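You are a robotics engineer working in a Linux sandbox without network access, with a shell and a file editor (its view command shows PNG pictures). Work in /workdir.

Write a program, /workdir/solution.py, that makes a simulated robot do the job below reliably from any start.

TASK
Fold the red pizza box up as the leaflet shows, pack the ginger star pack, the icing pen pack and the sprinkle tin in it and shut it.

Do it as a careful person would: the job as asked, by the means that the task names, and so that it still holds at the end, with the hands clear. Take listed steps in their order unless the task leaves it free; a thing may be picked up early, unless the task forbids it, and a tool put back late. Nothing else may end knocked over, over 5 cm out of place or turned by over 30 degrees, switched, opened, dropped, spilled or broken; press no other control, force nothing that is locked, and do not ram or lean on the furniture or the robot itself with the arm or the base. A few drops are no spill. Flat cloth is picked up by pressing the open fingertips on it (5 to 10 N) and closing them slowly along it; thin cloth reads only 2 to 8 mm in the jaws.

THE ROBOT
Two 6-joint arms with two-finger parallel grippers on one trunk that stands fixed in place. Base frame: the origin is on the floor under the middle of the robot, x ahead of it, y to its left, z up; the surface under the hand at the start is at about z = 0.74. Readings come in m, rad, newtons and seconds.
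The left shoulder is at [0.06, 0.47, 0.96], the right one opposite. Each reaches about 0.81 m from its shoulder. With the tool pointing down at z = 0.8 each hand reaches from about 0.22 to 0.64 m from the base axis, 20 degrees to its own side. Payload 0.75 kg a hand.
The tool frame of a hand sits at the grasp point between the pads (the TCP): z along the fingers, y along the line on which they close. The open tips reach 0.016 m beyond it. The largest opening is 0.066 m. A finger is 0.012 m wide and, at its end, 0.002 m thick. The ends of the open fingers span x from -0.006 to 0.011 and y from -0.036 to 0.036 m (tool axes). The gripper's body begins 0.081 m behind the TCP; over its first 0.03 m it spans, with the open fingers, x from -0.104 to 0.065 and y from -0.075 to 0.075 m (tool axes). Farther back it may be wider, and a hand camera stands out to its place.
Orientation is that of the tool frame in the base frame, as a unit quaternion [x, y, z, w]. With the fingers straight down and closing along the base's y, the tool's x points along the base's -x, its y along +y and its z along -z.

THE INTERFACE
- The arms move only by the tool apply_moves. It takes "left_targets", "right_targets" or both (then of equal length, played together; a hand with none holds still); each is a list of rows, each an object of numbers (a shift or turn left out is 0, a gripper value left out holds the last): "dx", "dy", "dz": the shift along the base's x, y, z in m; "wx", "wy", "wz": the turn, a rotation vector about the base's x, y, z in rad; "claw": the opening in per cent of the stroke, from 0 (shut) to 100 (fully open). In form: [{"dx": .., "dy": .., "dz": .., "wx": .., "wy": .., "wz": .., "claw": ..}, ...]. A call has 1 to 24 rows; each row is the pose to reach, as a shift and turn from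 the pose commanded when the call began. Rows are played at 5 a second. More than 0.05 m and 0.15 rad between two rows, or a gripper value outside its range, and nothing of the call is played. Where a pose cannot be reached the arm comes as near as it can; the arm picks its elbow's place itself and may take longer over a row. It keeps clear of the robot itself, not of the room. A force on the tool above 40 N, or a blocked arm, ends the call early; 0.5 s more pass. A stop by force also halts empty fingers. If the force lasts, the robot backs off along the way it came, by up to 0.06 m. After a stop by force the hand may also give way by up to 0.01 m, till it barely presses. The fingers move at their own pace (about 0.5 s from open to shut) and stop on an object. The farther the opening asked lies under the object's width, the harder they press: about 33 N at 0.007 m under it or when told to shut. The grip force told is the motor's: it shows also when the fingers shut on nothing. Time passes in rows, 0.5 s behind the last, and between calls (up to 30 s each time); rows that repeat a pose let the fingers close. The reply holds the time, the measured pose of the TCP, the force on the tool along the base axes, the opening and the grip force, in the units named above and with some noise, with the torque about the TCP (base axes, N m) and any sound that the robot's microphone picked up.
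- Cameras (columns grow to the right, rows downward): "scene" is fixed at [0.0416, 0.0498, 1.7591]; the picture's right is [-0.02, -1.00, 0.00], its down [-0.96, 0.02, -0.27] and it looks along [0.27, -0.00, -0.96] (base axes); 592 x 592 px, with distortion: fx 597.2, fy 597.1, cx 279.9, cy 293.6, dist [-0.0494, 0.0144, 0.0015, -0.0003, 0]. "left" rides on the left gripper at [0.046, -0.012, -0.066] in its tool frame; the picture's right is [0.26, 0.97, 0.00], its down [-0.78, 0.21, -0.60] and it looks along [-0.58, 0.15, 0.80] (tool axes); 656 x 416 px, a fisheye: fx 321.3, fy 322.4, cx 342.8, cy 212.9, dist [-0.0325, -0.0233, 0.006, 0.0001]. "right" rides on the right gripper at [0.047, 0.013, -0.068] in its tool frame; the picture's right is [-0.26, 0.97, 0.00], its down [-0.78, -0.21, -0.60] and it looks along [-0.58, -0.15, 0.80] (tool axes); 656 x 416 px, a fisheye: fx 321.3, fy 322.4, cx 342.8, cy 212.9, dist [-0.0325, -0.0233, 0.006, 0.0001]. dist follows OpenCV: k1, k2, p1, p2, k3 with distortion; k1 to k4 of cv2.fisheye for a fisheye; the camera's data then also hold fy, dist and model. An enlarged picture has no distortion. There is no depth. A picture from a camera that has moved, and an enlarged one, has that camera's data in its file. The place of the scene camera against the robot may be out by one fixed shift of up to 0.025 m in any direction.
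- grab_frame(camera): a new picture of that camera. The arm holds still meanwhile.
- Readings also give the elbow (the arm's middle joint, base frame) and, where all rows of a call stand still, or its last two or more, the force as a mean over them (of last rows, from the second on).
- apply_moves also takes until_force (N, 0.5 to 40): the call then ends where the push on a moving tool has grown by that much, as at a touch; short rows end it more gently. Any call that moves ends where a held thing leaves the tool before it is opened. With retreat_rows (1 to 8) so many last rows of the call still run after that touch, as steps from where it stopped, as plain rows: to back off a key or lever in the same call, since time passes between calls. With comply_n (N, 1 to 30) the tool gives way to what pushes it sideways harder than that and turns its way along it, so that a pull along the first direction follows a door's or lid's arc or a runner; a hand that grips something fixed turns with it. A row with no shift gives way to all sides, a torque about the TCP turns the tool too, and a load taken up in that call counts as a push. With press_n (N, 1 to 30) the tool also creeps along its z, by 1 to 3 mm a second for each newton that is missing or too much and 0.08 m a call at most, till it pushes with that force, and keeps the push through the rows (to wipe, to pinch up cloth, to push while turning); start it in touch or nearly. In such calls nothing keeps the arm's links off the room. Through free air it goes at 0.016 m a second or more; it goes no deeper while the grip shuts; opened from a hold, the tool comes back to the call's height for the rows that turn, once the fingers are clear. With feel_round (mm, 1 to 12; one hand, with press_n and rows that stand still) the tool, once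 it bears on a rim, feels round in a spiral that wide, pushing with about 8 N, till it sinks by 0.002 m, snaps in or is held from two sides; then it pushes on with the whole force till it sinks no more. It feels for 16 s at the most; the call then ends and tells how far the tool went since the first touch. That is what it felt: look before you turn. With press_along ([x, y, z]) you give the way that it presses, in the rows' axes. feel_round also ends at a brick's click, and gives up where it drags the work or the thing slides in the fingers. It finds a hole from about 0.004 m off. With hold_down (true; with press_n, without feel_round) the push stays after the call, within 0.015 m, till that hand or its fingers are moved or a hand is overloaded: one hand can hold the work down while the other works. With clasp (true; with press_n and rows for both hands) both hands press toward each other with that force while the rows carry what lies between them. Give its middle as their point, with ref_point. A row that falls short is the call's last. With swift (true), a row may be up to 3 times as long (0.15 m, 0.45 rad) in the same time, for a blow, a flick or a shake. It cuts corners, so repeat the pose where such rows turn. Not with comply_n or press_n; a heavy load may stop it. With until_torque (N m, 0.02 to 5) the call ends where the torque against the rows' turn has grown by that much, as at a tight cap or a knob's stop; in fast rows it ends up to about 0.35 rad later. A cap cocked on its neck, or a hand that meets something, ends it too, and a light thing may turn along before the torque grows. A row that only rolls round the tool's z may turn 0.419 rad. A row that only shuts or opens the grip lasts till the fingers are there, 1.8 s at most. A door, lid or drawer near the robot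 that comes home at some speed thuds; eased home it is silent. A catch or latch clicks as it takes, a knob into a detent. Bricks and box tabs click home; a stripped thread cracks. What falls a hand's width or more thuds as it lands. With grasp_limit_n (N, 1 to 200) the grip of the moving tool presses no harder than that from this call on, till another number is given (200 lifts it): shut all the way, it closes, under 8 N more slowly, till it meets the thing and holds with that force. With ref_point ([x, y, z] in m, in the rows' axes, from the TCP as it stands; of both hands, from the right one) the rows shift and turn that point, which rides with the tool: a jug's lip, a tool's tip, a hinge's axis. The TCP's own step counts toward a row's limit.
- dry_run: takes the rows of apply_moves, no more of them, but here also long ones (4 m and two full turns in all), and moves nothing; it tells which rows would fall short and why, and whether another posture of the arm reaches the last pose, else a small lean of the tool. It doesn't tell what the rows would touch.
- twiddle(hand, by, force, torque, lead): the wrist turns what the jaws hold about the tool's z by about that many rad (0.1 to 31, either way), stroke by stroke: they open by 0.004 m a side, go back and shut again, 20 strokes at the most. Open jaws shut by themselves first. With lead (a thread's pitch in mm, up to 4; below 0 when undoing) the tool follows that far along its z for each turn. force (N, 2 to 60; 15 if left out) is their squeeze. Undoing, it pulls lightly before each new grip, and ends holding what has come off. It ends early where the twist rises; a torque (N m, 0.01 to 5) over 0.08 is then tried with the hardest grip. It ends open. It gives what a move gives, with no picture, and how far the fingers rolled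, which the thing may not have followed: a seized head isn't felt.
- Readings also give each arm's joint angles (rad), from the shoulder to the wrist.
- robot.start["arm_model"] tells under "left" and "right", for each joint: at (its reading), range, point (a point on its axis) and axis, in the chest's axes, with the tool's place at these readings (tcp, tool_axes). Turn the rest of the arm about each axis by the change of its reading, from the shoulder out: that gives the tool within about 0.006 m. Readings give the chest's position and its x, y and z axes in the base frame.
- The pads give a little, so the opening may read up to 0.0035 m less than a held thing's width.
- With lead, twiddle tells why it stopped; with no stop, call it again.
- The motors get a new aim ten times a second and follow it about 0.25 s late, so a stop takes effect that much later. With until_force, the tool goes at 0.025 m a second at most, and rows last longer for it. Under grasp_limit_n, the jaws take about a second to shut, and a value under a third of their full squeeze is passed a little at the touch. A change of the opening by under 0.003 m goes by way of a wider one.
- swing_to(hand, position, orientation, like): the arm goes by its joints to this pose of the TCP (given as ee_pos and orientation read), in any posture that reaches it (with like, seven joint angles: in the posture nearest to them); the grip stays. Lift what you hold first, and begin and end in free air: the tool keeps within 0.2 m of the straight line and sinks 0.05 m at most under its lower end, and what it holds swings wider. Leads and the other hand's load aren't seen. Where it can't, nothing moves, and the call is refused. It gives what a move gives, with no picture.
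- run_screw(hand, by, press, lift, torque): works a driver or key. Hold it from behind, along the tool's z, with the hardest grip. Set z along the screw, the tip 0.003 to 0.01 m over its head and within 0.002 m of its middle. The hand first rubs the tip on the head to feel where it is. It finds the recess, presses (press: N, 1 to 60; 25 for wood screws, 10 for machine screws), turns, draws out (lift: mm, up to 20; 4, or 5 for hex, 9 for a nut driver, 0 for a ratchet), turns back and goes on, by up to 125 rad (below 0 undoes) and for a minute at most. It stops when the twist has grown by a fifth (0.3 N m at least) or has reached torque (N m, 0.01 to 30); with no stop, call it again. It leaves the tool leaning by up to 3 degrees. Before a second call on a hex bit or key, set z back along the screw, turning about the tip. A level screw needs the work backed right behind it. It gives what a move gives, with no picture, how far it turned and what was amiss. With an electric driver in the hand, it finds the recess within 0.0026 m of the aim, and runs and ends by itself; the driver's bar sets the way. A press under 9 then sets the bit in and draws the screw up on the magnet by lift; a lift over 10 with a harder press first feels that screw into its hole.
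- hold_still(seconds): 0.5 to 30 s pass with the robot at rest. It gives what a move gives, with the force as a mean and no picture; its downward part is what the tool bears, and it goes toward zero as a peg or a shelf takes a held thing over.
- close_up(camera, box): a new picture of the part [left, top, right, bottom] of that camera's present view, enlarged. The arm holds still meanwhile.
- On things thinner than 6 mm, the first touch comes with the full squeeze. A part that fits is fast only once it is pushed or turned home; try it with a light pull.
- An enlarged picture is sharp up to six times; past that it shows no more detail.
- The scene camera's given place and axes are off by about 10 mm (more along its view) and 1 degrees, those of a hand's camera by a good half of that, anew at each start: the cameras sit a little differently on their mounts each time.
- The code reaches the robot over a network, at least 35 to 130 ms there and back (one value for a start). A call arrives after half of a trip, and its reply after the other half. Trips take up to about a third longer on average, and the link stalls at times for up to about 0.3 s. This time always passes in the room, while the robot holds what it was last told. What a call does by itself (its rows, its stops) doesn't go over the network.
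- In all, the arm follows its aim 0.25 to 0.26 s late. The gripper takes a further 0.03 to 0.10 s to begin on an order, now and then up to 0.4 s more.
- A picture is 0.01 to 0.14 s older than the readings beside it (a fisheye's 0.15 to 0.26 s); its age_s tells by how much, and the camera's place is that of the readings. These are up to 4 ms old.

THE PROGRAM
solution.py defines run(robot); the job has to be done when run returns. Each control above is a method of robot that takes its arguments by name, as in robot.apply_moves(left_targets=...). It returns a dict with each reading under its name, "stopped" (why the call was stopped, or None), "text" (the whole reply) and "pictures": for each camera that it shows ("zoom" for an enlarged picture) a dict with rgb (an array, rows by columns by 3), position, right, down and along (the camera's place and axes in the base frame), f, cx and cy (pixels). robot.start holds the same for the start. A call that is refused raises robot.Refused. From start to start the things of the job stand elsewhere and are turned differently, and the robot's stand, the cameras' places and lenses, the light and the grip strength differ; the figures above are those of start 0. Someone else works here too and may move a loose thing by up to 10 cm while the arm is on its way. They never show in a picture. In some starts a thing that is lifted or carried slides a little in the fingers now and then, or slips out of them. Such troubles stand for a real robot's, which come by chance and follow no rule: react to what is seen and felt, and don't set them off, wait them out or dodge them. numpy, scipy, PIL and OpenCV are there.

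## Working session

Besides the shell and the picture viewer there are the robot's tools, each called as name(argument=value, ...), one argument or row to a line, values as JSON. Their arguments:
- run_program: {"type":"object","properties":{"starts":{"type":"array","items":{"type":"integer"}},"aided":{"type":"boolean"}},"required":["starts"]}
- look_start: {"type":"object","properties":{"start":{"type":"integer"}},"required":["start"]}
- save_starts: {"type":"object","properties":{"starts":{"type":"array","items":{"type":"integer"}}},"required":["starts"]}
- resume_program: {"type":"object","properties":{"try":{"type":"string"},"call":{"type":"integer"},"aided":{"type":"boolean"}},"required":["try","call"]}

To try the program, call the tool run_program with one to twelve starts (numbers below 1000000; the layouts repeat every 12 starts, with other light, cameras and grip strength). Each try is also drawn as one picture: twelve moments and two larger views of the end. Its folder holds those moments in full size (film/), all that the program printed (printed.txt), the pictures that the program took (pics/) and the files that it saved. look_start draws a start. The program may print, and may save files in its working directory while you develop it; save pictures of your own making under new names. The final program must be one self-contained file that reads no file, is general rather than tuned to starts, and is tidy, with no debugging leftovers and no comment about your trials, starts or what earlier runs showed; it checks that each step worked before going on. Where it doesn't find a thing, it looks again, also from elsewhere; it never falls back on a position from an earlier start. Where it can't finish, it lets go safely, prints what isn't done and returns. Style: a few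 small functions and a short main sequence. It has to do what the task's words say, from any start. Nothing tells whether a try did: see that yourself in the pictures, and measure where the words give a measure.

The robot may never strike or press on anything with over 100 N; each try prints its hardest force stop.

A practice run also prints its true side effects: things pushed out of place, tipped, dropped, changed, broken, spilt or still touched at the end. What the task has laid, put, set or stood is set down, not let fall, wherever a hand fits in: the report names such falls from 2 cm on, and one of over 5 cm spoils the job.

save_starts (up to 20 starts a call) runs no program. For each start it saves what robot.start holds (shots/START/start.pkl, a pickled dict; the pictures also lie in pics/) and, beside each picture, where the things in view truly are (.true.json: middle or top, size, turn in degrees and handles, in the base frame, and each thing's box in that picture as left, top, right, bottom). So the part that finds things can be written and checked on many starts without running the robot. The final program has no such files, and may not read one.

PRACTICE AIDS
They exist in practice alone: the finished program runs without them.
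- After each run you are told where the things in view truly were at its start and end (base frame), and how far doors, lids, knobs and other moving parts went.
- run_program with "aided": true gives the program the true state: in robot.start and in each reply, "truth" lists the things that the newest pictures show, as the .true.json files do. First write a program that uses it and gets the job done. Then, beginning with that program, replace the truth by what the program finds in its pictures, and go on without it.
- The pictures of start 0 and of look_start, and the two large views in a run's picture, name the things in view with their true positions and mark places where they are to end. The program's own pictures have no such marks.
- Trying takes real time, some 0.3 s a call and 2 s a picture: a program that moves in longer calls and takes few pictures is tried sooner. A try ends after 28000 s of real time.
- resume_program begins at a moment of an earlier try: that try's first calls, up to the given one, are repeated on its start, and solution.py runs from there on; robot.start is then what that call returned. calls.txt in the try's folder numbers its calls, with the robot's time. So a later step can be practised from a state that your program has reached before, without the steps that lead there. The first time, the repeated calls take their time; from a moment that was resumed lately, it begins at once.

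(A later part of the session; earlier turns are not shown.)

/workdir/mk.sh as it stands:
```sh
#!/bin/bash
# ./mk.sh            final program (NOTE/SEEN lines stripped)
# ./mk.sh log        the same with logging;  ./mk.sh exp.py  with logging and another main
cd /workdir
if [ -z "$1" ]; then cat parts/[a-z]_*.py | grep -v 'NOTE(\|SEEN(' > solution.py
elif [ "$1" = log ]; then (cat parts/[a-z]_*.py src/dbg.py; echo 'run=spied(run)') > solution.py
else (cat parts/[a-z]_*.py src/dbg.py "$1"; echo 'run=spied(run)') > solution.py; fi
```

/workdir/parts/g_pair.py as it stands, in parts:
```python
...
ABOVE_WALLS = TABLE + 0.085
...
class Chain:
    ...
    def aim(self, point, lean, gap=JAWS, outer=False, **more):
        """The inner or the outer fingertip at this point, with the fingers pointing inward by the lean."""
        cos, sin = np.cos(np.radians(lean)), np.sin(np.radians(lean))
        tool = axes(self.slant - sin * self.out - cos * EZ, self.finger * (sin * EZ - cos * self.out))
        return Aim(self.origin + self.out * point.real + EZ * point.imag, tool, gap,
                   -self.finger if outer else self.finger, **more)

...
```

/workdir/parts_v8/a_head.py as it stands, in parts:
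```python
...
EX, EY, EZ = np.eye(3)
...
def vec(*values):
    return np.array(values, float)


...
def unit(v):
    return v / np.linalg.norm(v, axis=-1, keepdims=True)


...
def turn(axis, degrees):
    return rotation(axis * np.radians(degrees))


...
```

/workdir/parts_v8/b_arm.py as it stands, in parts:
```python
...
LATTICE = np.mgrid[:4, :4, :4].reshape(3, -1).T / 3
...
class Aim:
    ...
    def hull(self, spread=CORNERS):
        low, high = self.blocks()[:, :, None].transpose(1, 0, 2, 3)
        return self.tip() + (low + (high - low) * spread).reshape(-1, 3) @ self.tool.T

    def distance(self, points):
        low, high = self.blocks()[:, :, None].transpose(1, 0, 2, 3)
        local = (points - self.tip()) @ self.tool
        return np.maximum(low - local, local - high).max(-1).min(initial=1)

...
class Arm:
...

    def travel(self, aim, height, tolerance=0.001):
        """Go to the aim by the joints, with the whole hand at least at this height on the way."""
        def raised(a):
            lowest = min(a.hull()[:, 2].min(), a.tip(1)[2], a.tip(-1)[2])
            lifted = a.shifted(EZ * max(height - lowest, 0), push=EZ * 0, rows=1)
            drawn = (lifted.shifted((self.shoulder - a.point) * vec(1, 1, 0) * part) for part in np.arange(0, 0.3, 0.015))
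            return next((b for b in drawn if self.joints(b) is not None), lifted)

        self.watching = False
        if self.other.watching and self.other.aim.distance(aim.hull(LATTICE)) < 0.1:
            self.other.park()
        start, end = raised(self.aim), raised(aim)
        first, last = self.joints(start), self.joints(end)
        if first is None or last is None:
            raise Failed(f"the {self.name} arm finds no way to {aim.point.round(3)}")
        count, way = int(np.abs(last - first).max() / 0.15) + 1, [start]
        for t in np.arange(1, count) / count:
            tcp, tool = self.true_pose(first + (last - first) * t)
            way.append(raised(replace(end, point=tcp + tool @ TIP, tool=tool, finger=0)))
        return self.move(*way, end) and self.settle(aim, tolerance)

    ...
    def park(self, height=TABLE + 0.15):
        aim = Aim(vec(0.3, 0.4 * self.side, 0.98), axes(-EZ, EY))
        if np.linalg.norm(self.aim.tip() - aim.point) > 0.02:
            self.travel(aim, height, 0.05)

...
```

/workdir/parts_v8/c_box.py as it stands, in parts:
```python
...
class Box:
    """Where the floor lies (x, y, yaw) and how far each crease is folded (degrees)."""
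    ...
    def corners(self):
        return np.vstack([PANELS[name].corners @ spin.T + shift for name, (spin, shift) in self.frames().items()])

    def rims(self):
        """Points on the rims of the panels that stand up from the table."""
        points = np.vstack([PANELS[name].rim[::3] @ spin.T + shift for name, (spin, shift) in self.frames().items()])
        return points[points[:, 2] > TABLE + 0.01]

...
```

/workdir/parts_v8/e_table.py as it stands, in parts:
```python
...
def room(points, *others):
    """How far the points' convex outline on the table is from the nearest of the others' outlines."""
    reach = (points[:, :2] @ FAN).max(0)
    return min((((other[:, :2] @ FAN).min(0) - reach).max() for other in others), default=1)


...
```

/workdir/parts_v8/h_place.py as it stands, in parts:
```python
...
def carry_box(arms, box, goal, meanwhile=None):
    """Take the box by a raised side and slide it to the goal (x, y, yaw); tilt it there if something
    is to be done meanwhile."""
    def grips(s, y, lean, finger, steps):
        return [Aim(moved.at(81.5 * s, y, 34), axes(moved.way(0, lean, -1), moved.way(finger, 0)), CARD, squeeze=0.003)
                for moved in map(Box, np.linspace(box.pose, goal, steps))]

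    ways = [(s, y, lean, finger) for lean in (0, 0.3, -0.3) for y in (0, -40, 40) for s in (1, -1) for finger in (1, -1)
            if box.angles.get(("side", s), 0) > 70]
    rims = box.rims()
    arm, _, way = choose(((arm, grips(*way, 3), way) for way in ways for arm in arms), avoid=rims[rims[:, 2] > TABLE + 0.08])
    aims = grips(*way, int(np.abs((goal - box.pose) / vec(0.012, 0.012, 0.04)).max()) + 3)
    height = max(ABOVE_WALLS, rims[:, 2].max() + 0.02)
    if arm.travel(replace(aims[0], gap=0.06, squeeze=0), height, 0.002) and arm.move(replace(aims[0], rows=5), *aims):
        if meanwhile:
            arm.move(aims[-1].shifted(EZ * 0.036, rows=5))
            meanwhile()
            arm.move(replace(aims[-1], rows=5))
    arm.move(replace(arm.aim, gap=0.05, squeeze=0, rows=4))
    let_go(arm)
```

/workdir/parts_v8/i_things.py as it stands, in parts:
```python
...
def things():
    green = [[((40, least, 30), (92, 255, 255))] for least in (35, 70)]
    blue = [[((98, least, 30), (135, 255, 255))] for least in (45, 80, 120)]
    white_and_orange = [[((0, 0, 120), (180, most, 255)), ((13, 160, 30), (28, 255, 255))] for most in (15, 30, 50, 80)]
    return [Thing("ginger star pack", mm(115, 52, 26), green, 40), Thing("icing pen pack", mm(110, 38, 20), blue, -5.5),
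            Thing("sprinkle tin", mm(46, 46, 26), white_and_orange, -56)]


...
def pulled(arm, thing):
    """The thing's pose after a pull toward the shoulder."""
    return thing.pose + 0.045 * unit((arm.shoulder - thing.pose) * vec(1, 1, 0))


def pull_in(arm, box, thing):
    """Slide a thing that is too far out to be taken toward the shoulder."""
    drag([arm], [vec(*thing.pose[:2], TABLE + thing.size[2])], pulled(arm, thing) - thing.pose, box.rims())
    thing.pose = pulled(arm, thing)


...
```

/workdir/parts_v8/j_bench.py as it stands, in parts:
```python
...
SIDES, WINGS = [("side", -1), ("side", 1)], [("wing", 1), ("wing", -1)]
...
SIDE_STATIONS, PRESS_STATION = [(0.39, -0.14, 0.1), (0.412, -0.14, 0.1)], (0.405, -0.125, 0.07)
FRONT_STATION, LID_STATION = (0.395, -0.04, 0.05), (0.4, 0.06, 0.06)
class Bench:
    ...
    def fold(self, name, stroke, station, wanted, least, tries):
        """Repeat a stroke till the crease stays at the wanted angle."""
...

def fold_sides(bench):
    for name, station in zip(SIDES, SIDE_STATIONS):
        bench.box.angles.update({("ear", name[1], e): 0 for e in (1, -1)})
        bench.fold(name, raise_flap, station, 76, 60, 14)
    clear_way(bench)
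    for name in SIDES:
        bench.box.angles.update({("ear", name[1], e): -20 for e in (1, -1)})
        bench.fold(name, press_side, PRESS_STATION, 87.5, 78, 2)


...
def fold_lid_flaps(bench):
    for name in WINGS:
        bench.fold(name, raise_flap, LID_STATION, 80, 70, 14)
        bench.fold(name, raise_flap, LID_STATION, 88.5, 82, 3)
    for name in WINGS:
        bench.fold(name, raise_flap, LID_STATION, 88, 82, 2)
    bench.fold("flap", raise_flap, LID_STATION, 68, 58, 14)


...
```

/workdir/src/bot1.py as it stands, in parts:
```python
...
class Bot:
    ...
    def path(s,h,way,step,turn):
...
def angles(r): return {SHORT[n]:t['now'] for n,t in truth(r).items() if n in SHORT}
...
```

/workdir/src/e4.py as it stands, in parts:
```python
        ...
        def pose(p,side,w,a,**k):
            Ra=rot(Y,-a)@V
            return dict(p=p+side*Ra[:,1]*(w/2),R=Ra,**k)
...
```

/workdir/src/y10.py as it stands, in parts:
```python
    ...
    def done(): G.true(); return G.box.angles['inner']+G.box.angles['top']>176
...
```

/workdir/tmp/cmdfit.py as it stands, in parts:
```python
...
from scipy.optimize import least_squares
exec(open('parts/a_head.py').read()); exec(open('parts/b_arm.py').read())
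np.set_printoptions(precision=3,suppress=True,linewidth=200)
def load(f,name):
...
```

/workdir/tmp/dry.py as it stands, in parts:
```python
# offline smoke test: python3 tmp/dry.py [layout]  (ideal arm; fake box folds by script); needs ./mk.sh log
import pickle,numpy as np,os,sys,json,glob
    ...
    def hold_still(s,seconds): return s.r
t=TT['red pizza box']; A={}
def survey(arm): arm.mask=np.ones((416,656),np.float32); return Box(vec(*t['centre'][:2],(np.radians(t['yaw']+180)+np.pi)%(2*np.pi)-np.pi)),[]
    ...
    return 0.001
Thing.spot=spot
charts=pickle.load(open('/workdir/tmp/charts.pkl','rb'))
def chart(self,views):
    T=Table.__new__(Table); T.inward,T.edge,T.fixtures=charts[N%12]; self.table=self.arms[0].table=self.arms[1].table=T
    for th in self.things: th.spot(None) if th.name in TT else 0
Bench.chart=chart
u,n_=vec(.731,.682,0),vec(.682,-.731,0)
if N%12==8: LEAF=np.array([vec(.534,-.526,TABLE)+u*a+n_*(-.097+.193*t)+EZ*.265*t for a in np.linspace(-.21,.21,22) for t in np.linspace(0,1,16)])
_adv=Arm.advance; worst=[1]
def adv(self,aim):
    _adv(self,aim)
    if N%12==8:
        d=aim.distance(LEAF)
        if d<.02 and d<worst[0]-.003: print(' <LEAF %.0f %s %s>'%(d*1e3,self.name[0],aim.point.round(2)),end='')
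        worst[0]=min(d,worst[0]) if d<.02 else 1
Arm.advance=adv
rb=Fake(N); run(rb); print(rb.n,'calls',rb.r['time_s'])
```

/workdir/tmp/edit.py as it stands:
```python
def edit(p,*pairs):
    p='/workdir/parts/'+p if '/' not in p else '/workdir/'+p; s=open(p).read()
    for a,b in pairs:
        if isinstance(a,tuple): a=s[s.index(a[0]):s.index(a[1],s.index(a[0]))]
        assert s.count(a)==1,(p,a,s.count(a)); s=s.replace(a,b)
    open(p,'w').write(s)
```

```bash
cd /workdir && python3 - <<'E'
import sys; sys.path.insert(0,'tmp')
from edit import edit
edit('tmp/dry.py',
('''t=TT['red pizza box']; A={}''','''charts=pickle.load(open('/workdir/tmp/charts.pkl','rb'))
if len(sys.argv)>2:
    rng=np.random.default_rng(int(sys.argv[2])); phi=float(sys.argv[3]); U=rng.uniform; Rz=turn(EZ,phi); edge=U(.185,.285); dy=U(.06,.13) if phi<0 else -U(.1,.25) if phi>0 else 0
    def put(name,x,y,yaw): TT[name]=dict(centre=Rz@vec(x,y+dy,0),yaw=yaw+phi)
    bx=edge+U(.12,.3) if not phi else edge+U(.18,.28); yaw=U(-40,40) if not phi else U(-20,20); put('red pizza box',bx,U(-.09,.01),180+yaw)
    bb=Box(vec(*TT['red pizza box']['centre'][:2],np.radians(yaw+phi))); done=[bb.corners()]
    for th,(a,b) in zip(things(),((.3,.43),(.1,.27),(.04,.2))):
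        for _ in range(999):
            put(th.name,edge+U(a,b),U(.2,.39),U(0,180)); c=th.corners(vec(*TT[th.name]['centre'][:2],np.radians(TT[th.name]['yaw'])))
            if room(c,*done)>.02: break
        done.append(c)
    foot=max(edge+U(.35,.44),(bb.corners()@Rz)[:,0].max()+.015); ly=dy+U(-.15,.05)
    charts[N%12]=(Rz[:2,0],edge,[np.array([(Rz@vec(foot+a,ly+b,0))[:2] for a in(0,.25) for b in(-.24,.24)])])
    print('LAYOUT',sys.argv[2:],'edge %.2f foot %.2f'%(edge,foot),*['(%.2f %.2f %.0f)'%(*TT[k]['centre'][:2],TT[k]['yaw']) for k in('red pizza box','ginger star pack','icing pen pack','sprinkle tin')])
t=TT['red pizza box']; A={}'''),
('''Thing.spot=spot
charts=pickle.load(open('/workdir/tmp/charts.pkl','rb'))
''','''Thing.spot=spot
'''))
E
cat > tmp/drys.sh <<'E'
#!/bin/bash
# tmp/drys.sh PHI SEED...   compact dry runs on random layouts
phi=$1; shift
printf '%s\n' "$@" | OMP_NUM_THREADS=1 OPENBLAS_NUM_THREADS=1 xargs -P2 -I{} sh -c "python3 /workdir/tmp/dry.py 3 {} $phi > /workdir/tmp/dry_${phi}_{}.txt 2>&1"
for s in "$@"; do f=/workdir/tmp/dry_${phi}_$s.txt; grep LAYOUT $f; echo "    " $(grep -o '^[a-z_]* *[a-z+-]*.*\[c \(-0\.[0-9]\|0\|0\.[0-3]\)\]' $f | sed 's/ =>.*//' | cut -c1-44 | sort | uniq | tr '\n' ';') $(grep -o 'NEAR -\?[0-9]*' $f | sort -k2 -n | head -1) $(grep 'EXC\|Stopped\|Error\|is folded' $f | sort | uniq | cut -c1-110); done
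E
chmod +x tmp/drys.sh; ./mk.sh log; tmp/drys.sh 0 1 2 3 4 5 6 7 8 9 10 11 12 13 14 15 16
```

```text
LAYOUT ['1', '0'] edge 0.24 foot 0.72 (0.53 0.00 152) (0.58 0.28 149) (0.41 0.30 5) (0.30 0.28 37)
     NEAR 9 The box is folded, packed and shut.
LAYOUT ['2', '0'] edge 0.21 foot 0.63 (0.38 -0.08 205) (0.59 0.34 34) (0.32 0.25 118) (0.41 0.33 70)
     NEAR 9 The box is folded, packed and shut.
LAYOUT ['3', '0'] edge 0.19 foot 0.60 (0.36 -0.03 204) (0.51 0.28 86) (0.32 0.34 20) (0.28 0.20 175)
     NEAR 9 The box is folded, packed and shut.
LAYOUT ['4', '0'] edge 0.28 foot 0.77 (0.49 -0.08 218) (0.66 0.27 144) (0.41 0.37 98) (0.47 0.38 32)
     NEAR 9 The box is folded, packed and shut.
LAYOUT ['5', '0'] edge 0.27 foot 0.68 (0.53 -0.06 181) (0.57 0.27 74) (0.37 0.21 180) (0.46 0.37 152)
     NEAR 9 The box is folded, packed and shut.
LAYOUT ['6', '0'] edge 0.24 foot 0.68 (0.42 -0.05 170) (0.67 0.32 121) (0.39 0.33 22) (0.29 0.36 2)
     [saw 1] [lies 215 319 198 323] [c 0.3]; NEAR 9 The box is folded, packed and shut.
LAYOUT ['7', '0'] edge 0.25 foot 0.76 (0.53 -0.07 202) (0.59 0.37 1) (0.40 0.25 46) (0.45 0.35 112)
     NEAR 9 The box is folded, packed and shut.
LAYOUT ['8', '0'] edge 0.22 foot 0.69 (0.52 -0.01 165) (0.63 0.27 79) (0.38 0.22 86) (0.30 0.25 33)
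     NEAR 9 The box is folded, packed and shut.
LAYOUT ['9', '0'] edge 0.27 foot 0.69 (0.44 -0.01 188) (0.67 0.37 155) (0.51 0.39 141) (0.36 0.33 54)
     NEAR 8 The box is folded, packed and shut.
LAYOUT ['10', '0'] edge 0.28 foot 0.68 (0.44 -0.08 206) (0.65 0.23 124) (0.52 0.26 104) (0.44 0.36 168)
     [saw 1] [lies 194 301 104 228] [c 0.3]; NEAR 9 The box is folded, packed and shut.
LAYOUT ['11', '0'] edge 0.20 foot 0.61 (0.41 -0.09 188) (0.52 0.38 13) (0.32 0.38 112) (0.28 0.23 142)
     NEAR 8 The box is folded, packed and shut.
LAYOUT ['12', '0'] edge 0.21 foot 0.69 (0.50 -0.07 155) (0.56 0.24 121) (0.33 0.37 154) (0.25 0.30 19)
     NEAR 9 The box is folded, packed and shut.
LAYOUT ['13', '0'] edge 0.27 foot 0.79 (0.55 -0.06 205) (0.58 0.38 110) (0.37 0.37 177) (0.39 0.22 147)
     NEAR 9 The box is folded, packed and shut.
LAYOUT ['14', '0'] edge 0.27 foot 0.66 (0.45 -0.00 196) (0.65 0.30 137) (0.49 0.29 103) (0.43 0.28 91)
     NEAR 9 The box is folded, packed and shut.
LAYOUT ['15', '0'] edge 0.25 foot 0.69 (0.52 -0.09 168) (0.63 0.23 129) (0.41 0.29 176) (0.42 0.36 100)
     NEAR 9 The box is folded, packed and shut.
LAYOUT ['16', '0'] edge 0.24 foot 0.63 (0.44 -0.06 148) (0.62 0.20 157) (0.37 0.33 28) (0.39 0.23 71)
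     NEAR 9 The box is folded, packed and shut.
```

```bash
cd /workdir && grep -n 'NEAR' tmp/dry_0_1.txt | cut -c1-150; tmp/drys.sh -44 21 22 23 24; tmp/drys.sh -25 25 26; tmp/drys.sh -55 27 28; tmp/drys.sh 25 31 32; tmp/drys.sh 44 33 34
```

```text
27:roll_frontcarry_box [c 0.5] <NEAR 9> <NEAR 12>
28:     front  | l [ 0 83 22] e[0 0 0] w10 G7 F[0 0 0] <NEAR 12>
29:     squeezed  | l [ 0 83 22] e[0 0 0] w10 G31 F[0 0 0] <NEAR 12>
30:     slid  | l [ 0 83 22] e[0 0 0] w10 G17 F[0 0 0] <NEAR 12>
31:     slid  | l [ 0 83 22] e[0 0 0] w10 G17 F[0 0 0] <NEAR 12>
32:     opened  | l [ 0 83 22] e[0 0 0] w20 G0 F[0 0 0] <NEAR 12> => #16 t869 q0.90 395 -40 0 front=40 top=20 inner=6
33:roll_front [c 0.5] <NEAR 9> <NEAR 12>
34:     front  | l [ 0 83 22] e[0 0 0] w10 G7 F[0 0 0] <NEAR 12>
35:     squeezed  | l [ 0 83 22] e[0 0 0] w10 G31 F[0 0 0] <NEAR 12>
36:     slid  | l [ 0 83 22] e[0 0 0] w10 G17 F[0 0 0] <NEAR 12>
37:     slid  | l [ 0 83 22] e[0 0 0] w10 G17 F[0 0 0] <NEAR 12>
38:     opened  | l [ 0 83 22] e[0 0 0] w20 G0 F[0 0 0] <NEAR 12> => #17 t941 q0.90 395 -40 0 front=52 top=56 inner=35
39:roll_front [c 0.5] <NEAR 12>
40:     front  | l [ 0 83 22] e[0 0 0] w10 G7 F[0 0 0] <NEAR 12>
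41:     squeezed  | l [ 0 83 22] e[0 0 0] w10 G31 F[0 0 0] <NEAR 12>
42:     slid  | l [ 0 83 22] e[0 0 0] w10 G17 F[0 0 0] <NEAR 12>
43:     slid  | l [ 0 83 22] e[0 0 0] w10 G17 F[0 0 0] <NEAR 12>
44:     opened  | l [ 0 83 22] e[0 0 0] w20 G0 F[0 0 0] <NEAR 12> => #18 t991 q0.90 395 -40 0 front=90 top=80 inner=99
LAYOUT ['21', '-44'] edge 0.26 foot 0.69 (0.42 -0.30 120) (0.76 -0.20 -24) (0.68 -0.06 -9) (0.64 0.07 -6)
     [saw 1] [lies 121 167 64 110] [c 0.2]; [saw 1] [lies 168 295 -174 -80] [c 0.3];pull_in [c -0.1];pull_in [c -0.2];pull_in [c -0.4]; NEAR 7 The box is folded, packed and shut.
LAYOUT ['22', '-44'] edge 0.22 foot 0.62 (0.32 -0.26 142) (0.77 -0.14 107) (0.50 0.04 65) (0.59 0.07 68)
     pull_in [c -0.5]; NEAR 9 EXC Failed('the hands cannot get there') Stopped, because the hands cannot get there. Not done: packing, shutting the lid.
LAYOUT ['23', '-44'] edge 0.25 foot 0.63 (0.38 -0.25 121) (0.72 -0.22 -5) (0.62 -0.05 31) (0.47 -0.02 38)
     [saw 1] [lies 136 247 10 105] [c -0.1]; [saw 1] [lies 242 357 -117 -65] [c 0.3];pull_in [c -0.1]; NEAR 9 The box is folded, packed and shut.
LAYOUT ['24', '-44'] edge 0.22 foot 0.64 (0.37 -0.28 136) (0.74 -0.08 -28) (0.63 0.01 84) (0.56 0.11 -38)
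     pull_in [c -0.5]; NEAR 9 EXC Failed('the hands cannot get there') Stopped, because the hands cannot get there. Not done: packing, shutting the lid.
LAYOUT ['25', '-25'] edge 0.20 foot 0.56 (0.35 -0.20 150) (0.67 0.18 117) (0.42 0.14 113) (0.49 0.22 -22)
     [saw 1] [lies 187 285 80 206] [c 0.3];roll_front [c 0.3];roll_frontcarry_box [c 0.3];turn_ear ear-- [c 0.2]; NEAR 7 The box is folded, packed and shut.
LAYOUT ['26', '-25'] edge 0.23 foot 0.66 (0.41 -0.12 164) (0.72 0.10 5) (0.55 0.25 69) (0.42 0.17 74)
     [saw 1] [lies 178 298 56 119] [c 0.2];pull_in [c -0.1];pull_in [c -0.4]; NEAR 9 The box is folded, packed and shut.
LAYOUT ['27', '-55'] edge 0.25 foot 0.63 (0.33 -0.32 118) (0.61 -0.38 -19) (0.61 -0.07 18) (0.55 -0.01 108)
     ajar | r [ 0 -71 63] e[0 0 0] w51 G0; set | r [209 114 12] e[0 0 0] w46 G20;pull_in [c 0.3] [saw 1] [saw 1] [c 0.2];turn_ear ear++ [c -0.4]; NEAR -3 EXC Failed('the hands cannot get there') Stopped, because the hands cannot get there. Not done: shutting the lid.
LAYOUT ['28', '-55'] edge 0.27 foot 0.71 (0.33 -0.41 106) (0.75 -0.22 116) (0.65 -0.11 4) (0.51 -0.05 -15)
     press_side side+ [c 0.2];press_side side- [c 0.2];roll_front [c -0.5];turn_ear ear++ [c -0.2]; NEAR 1 EXC Failed('the hands cannot get there') Stopped, because the hands cannot get there. Not done: the front wall, the lid's wings and flap, packing, shut
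LAYOUT ['31', '25'] edge 0.28 foot 0.67 (0.53 0.10 204) (0.57 0.43 131) (0.40 0.43 63) (0.30 0.26 76)
     raise_flap side+ [c -0.3];raise_flap side- [c 0.1]; NEAR 9 The box is folded, packed and shut.
LAYOUT ['32', '25'] edge 0.20 foot 0.59 (0.47 -0.01 198) (0.49 0.44 146) (0.36 0.28 82) (0.24 0.25 189)
     NEAR 9 The box is folded, packed and shut.
LAYOUT ['33', '44'] edge 0.23 foot 0.67 (0.51 0.19 214) (0.30 0.51 142) (0.18 0.33 88) (0.17 0.22 106)
     raise_flap side- [c -0.5]; EXC Failed('the hands cannot get there') Stopped, because the side stays at 0 degrees. Not done: the sides, the ears, the front wall, the lid's wings a
LAYOUT ['34', '44'] edge 0.19 foot 0.55 (0.47 0.07 230) (0.33 0.51 206) (0.16 0.37 208) (0.15 0.20 211)
     raise_flap side- [c -0.5]; EXC Failed('the hands cannot get there') Stopped, because the side stays at 0 degrees. Not done: the sides, the ears, the front wall, the lid's wings a
```

```bash
cd /workdir && python3 - <<'E'
import sys; sys.path.insert(0,'tmp')
from edit import edit
edit('parts/j_bench.py',
('''def fold_sides(bench):
    for name, station in zip(SIDES, SIDE_STATIONS):
        bench.box.angles.update({("ear", name[1], e): 0 for e in (1, -1)})
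        bench.fold(name, raise_flap, station, 76, 60, 14)
''','''def fold_sides(bench):
    """Raise the sides before the right arm, or before the left if the table is turned that way, then press them."""
    mirror = vec(1, -1 if bench.table.inward[1] > 0.3 else 1, 1)
    for name, station in zip(SIDES, SIDE_STATIONS):
        bench.box.angles.update({("ear", name[1], e): 0 for e in (1, -1)})
        bench.fold(name, raise_flap, station * mirror, 76, 60, 22)
'''),
('bench.fold(name, raise_flap, LID_STATION, 80, 70, 14)','bench.fold(name, raise_flap, LID_STATION, 80, 70, 22)'),
('bench.fold("flap", raise_flap, LID_STATION, 68, 58, 14)','bench.fold("flap", raise_flap, LID_STATION, 68, 58, 16)'))
E
./mk.sh log; tmp/drys.sh 25 31 32; tmp/drys.sh 44 33 34; python3 tmp/dry.py 8 | tail -12 | cut -c1-200
```

```text
LAYOUT ['31', '25'] edge 0.28 foot 0.67 (0.53 0.10 204) (0.57 0.43 131) (0.40 0.43 63) (0.30 0.26 76)
     NEAR -9 The box is folded, packed and shut.
LAYOUT ['32', '25'] edge 0.20 foot 0.59 (0.47 -0.01 198) (0.49 0.44 146) (0.36 0.28 82) (0.24 0.25 189)
     raise_flap side+ [c 0.2]; NEAR 9 The box is folded, packed and shut.
LAYOUT ['33', '44'] edge 0.23 foot 0.67 (0.51 0.19 214) (0.30 0.51 142) (0.18 0.33 88) (0.17 0.22 106)
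     press_side side+ [c 0.3];turn_ear ear++ [c 0.6] [c -0.5]; NEAR -6 EXC Failed('the hands cannot get there') Stopped, because the ear stays at 0 degrees. Not done: the ears, the front wall, the lid's wings and flap, pac
LAYOUT ['34', '44'] edge 0.19 foot 0.55 (0.47 0.07 230) (0.33 0.51 206) (0.16 0.37 208) (0.15 0.20 211)
     pull_in [c -0.5]; NEAR 9 EXC Failed('the hands cannot get there') Stopped, because the hands cannot get there. Not done: packing, shutting the lid.
close_lid
     ajar  | r [  0 -71  63] e[0 0 0] w51 G0 F[-1  0  0] [c 0.7]
     tucked  | l [ 0 62 70] e[0 0 0] w31 G0 F[1 1 1]
     shut  | l [ 0 72 56] e[0 0 0] w26 G0 F[1 1 1] => #55 t2325 q0.90 466 -3 0 back=85 lid=55
close_lid
     ajar  | r [  0 -71  63] e[0 0 0] w51 G0 F[-1  0  0] [c 0.7]
     tucked  | l [ 0 62 70] e[0 0 0] w31 G0 F[1 1 1]
     shut  | l [ 0 72 56] e[0 0 0] w26 G0 F[1 1 1] => #56 t2420 q0.90 466 -3 0 back=90 lid=90
The box is folded, packed and shut.

END t2436 real41    
960 calls 2435.800000000004
```

```bash
cd /workdir && grep -n 'NEAR -\|NEAR [0-5]>' tmp/dry_25_31.txt tmp/dry_44_33.txt | cut -c1-250; sed -n 1,14p tmp/dry_44_33.txt | cut -c1-150; grep goal tmp/dry_44_33.txt | cut -c1-100
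```

```text
tmp/dry_25_31.txt:13: [goal 0.433 -0.112 0]carry_box <NEAR 14> <NEAR 14> <NEAR -9> => #10 t437 q0.90 433 -112 0 
tmp/dry_44_33.txt:12: [goal 0.473 -0.0591 0]carry_box <NEAR 9> <NEAR 9> <NEAR -6> => #9 t460 q0.90 473 -59 0 
tmp/dry_44_33.txt:13:press_side side- <NEAR 5> <NEAR 5>
tmp/dry_44_33.txt:14:     insist 9  | r [-45  25  27] e[0 0 0] w0 G0 F[0 0 1] <NEAR 5> <NEAR 5>
LAYOUT ['33', '44'] edge 0.23 foot 0.67 (0.51 0.19 214) (0.30 0.51 142) (0.18 0.33 88) (0.17 0.22 106)
began 08:38:32
 => #0 t117 q0.90 510 192 34 
 [goal 0.4 0.14 0.596]drag_box => #1 t151 q0.90 400 140 34 
raise_flap side- c0 w64 G19, l0 w61 G21, => #2 t196 q0.90 400 140 34 side-=20
raise_flap side- c0 w60 G15, l0 w54 G19, => #3 t242 q0.90 400 140 34 side-=40
raise_flap side- o0 w15 G0, => #4 t286 q0.90 400 140 34 side-=83
 [goal 0.412 0.14 0]carry_box => #5 t327 q0.90 412 140 0 
raise_flap side+ c0 w64 G19, l0 w61 G21, => #6 t361 q0.90 412 140 0 side+=20
raise_flap side+ c0 w60 G15, l0 w54 G19, => #7 t396 q0.90 412 140 0 side+=40
raise_flap side+ o0 w15 G0, => #8 t428 q0.90 412 140 0 side+=83
 [goal 0.473 -0.0591 0]carry_box <NEAR 9> <NEAR 9> <NEAR -6> => #9 t460 q0.90 473 -59 0 
press_side side- <NEAR 5> <NEAR 5>
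     insist 9  | r [-45  25  27] e[0 0 0] w0 G0 F[0 0 1] <NEAR 5> <NEAR 5>
 [goal 0.4 0.14 0.596]drag_box => #1 t151 q0.90 400 140 34 
 [goal 0.412 0.14 0]carry_box => #5 t327 q0.90 412 140 0 
 [goal 0.473 -0.0591 0]carry_box <NEAR 9> <NEAR 9> <NEAR -6> => #9 t460 q0.90 473 -59 0 
 [goal 0.412 -0.024 0]carry_box => #12 t593 q0.90 412 -24 0 
```

```bash
cd /workdir && python3 tmp/dry.py 3 | tail -1 && python3 - <<'E'
import sys; sys.path.insert(0,'tmp')
from edit import edit
edit('parts/b_arm.py',
('''        self.watching = False
        if self.other.watching and self.other.aim.distance(aim.hull(LATTICE)) < 0.1:
            self.other.park()
''','''        self.watching = False
        self.make_room(aim)
'''),
('''    def travel(self''','''    def make_room(self, aim):
        """Park the other hand if it watches from too near to this aim."""
        if self.other.watching and self.other.aim.distance(aim.hull(LATTICE)) < 0.1:
            self.other.park()

    def travel(self'''))
edit('parts/h_place.py',
('''    height = max(ABOVE_WALLS, rims[:, 2].max() + 0.02)
''','''    height = max(ABOVE_WALLS, rims[:, 2].max() + 0.02)
    arm.make_room(aims[-1])
'''))
E
./mk.sh log; python3 tmp/dry.py 3 | tail -1;  tmp/drys.sh 25 31 35
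```

```text
854 calls 2222.199999999998
862 calls 2246.7999999999984
LAYOUT ['31', '25'] edge 0.28 foot 0.67 (0.53 0.10 204) (0.57 0.43 131) (0.40 0.43 63) (0.30 0.26 76)
     NEAR 9 The box is folded, packed and shut.
LAYOUT ['35', '25'] edge 0.22 foot 0.71 (0.55 -0.02 223) (0.42 0.33 188) (0.22 0.34 89) (0.22 0.15 30)
     pull_in [c -0.5];raise_flap side+ [c 0.3]; NEAR 9 EXC Failed('the hands cannot get there') Stopped, because the hands cannot get there. Not done: packing, shutting the lid.
```

```bash
cd /workdir && python3 - <<'E'
import sys; sys.path.insert(0,'tmp')
from edit import edit
edit('parts/i_things.py',
('''    """The thing's pose after a pull toward the shoulder."""
    return thing.pose + 0.045 * unit((arm.shoulder - thing.pose) * vec(1, 1, 0))
''','''    """The thing's pose after a pull toward the middle of the arm's reach."""
    return thing.pose + 0.045 * unit(vec(0.35, 0.3 * arm.side, thing.pose[2]) - thing.pose)
'''),
('"""Slide a thing that is too far out to be taken toward the shoulder."""','"""Slide a thing that cannot be taken where it lies."""'))
E
./mk.sh log; tmp/drys.sh 25 35; python3 tmp/dry.py 8 | grep -A3 'pull_in\|^transfer\|END' | grep -v '^  ' | cut -c1-150;  python3 tmp/dry.py 7 | grep 'pull_in\|END\|Stop\|folded' | cut -c1-150
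```

```text
LAYOUT ['35', '25'] edge 0.22 foot 0.71 (0.55 -0.02 223) (0.42 0.33 188) (0.22 0.34 89) (0.22 0.15 30)
     [saw 1] [lies -155 -116 214 324] [c 0.3];pull_in [c 0];raise_flap side+ [c 0.3]; NEAR 9 The box is folded, packed and shut.
transfer
transfer
--
pull_in [c 0.2] => #44 t1838 q0.90 405 -125 -5 
 [saw 1] [lies 132 250 2 60] [c 0.3]
transfer
--
transfer <LEAF 13 r [ 0.58 -0.22  0.77]> <LEAF 8 r [ 0.58 -0.22  0.75]>
--
transfer
--
END t2473 real41    
972 calls 2473.400000000004
pull_in [c 0.5] => #41 t1722 q0.90 400 60 0 
pull_in [c 0.7] => #42 t1754 q0.90 400 60 0 
The box is folded, packed and shut.
END t2364 real25    
```

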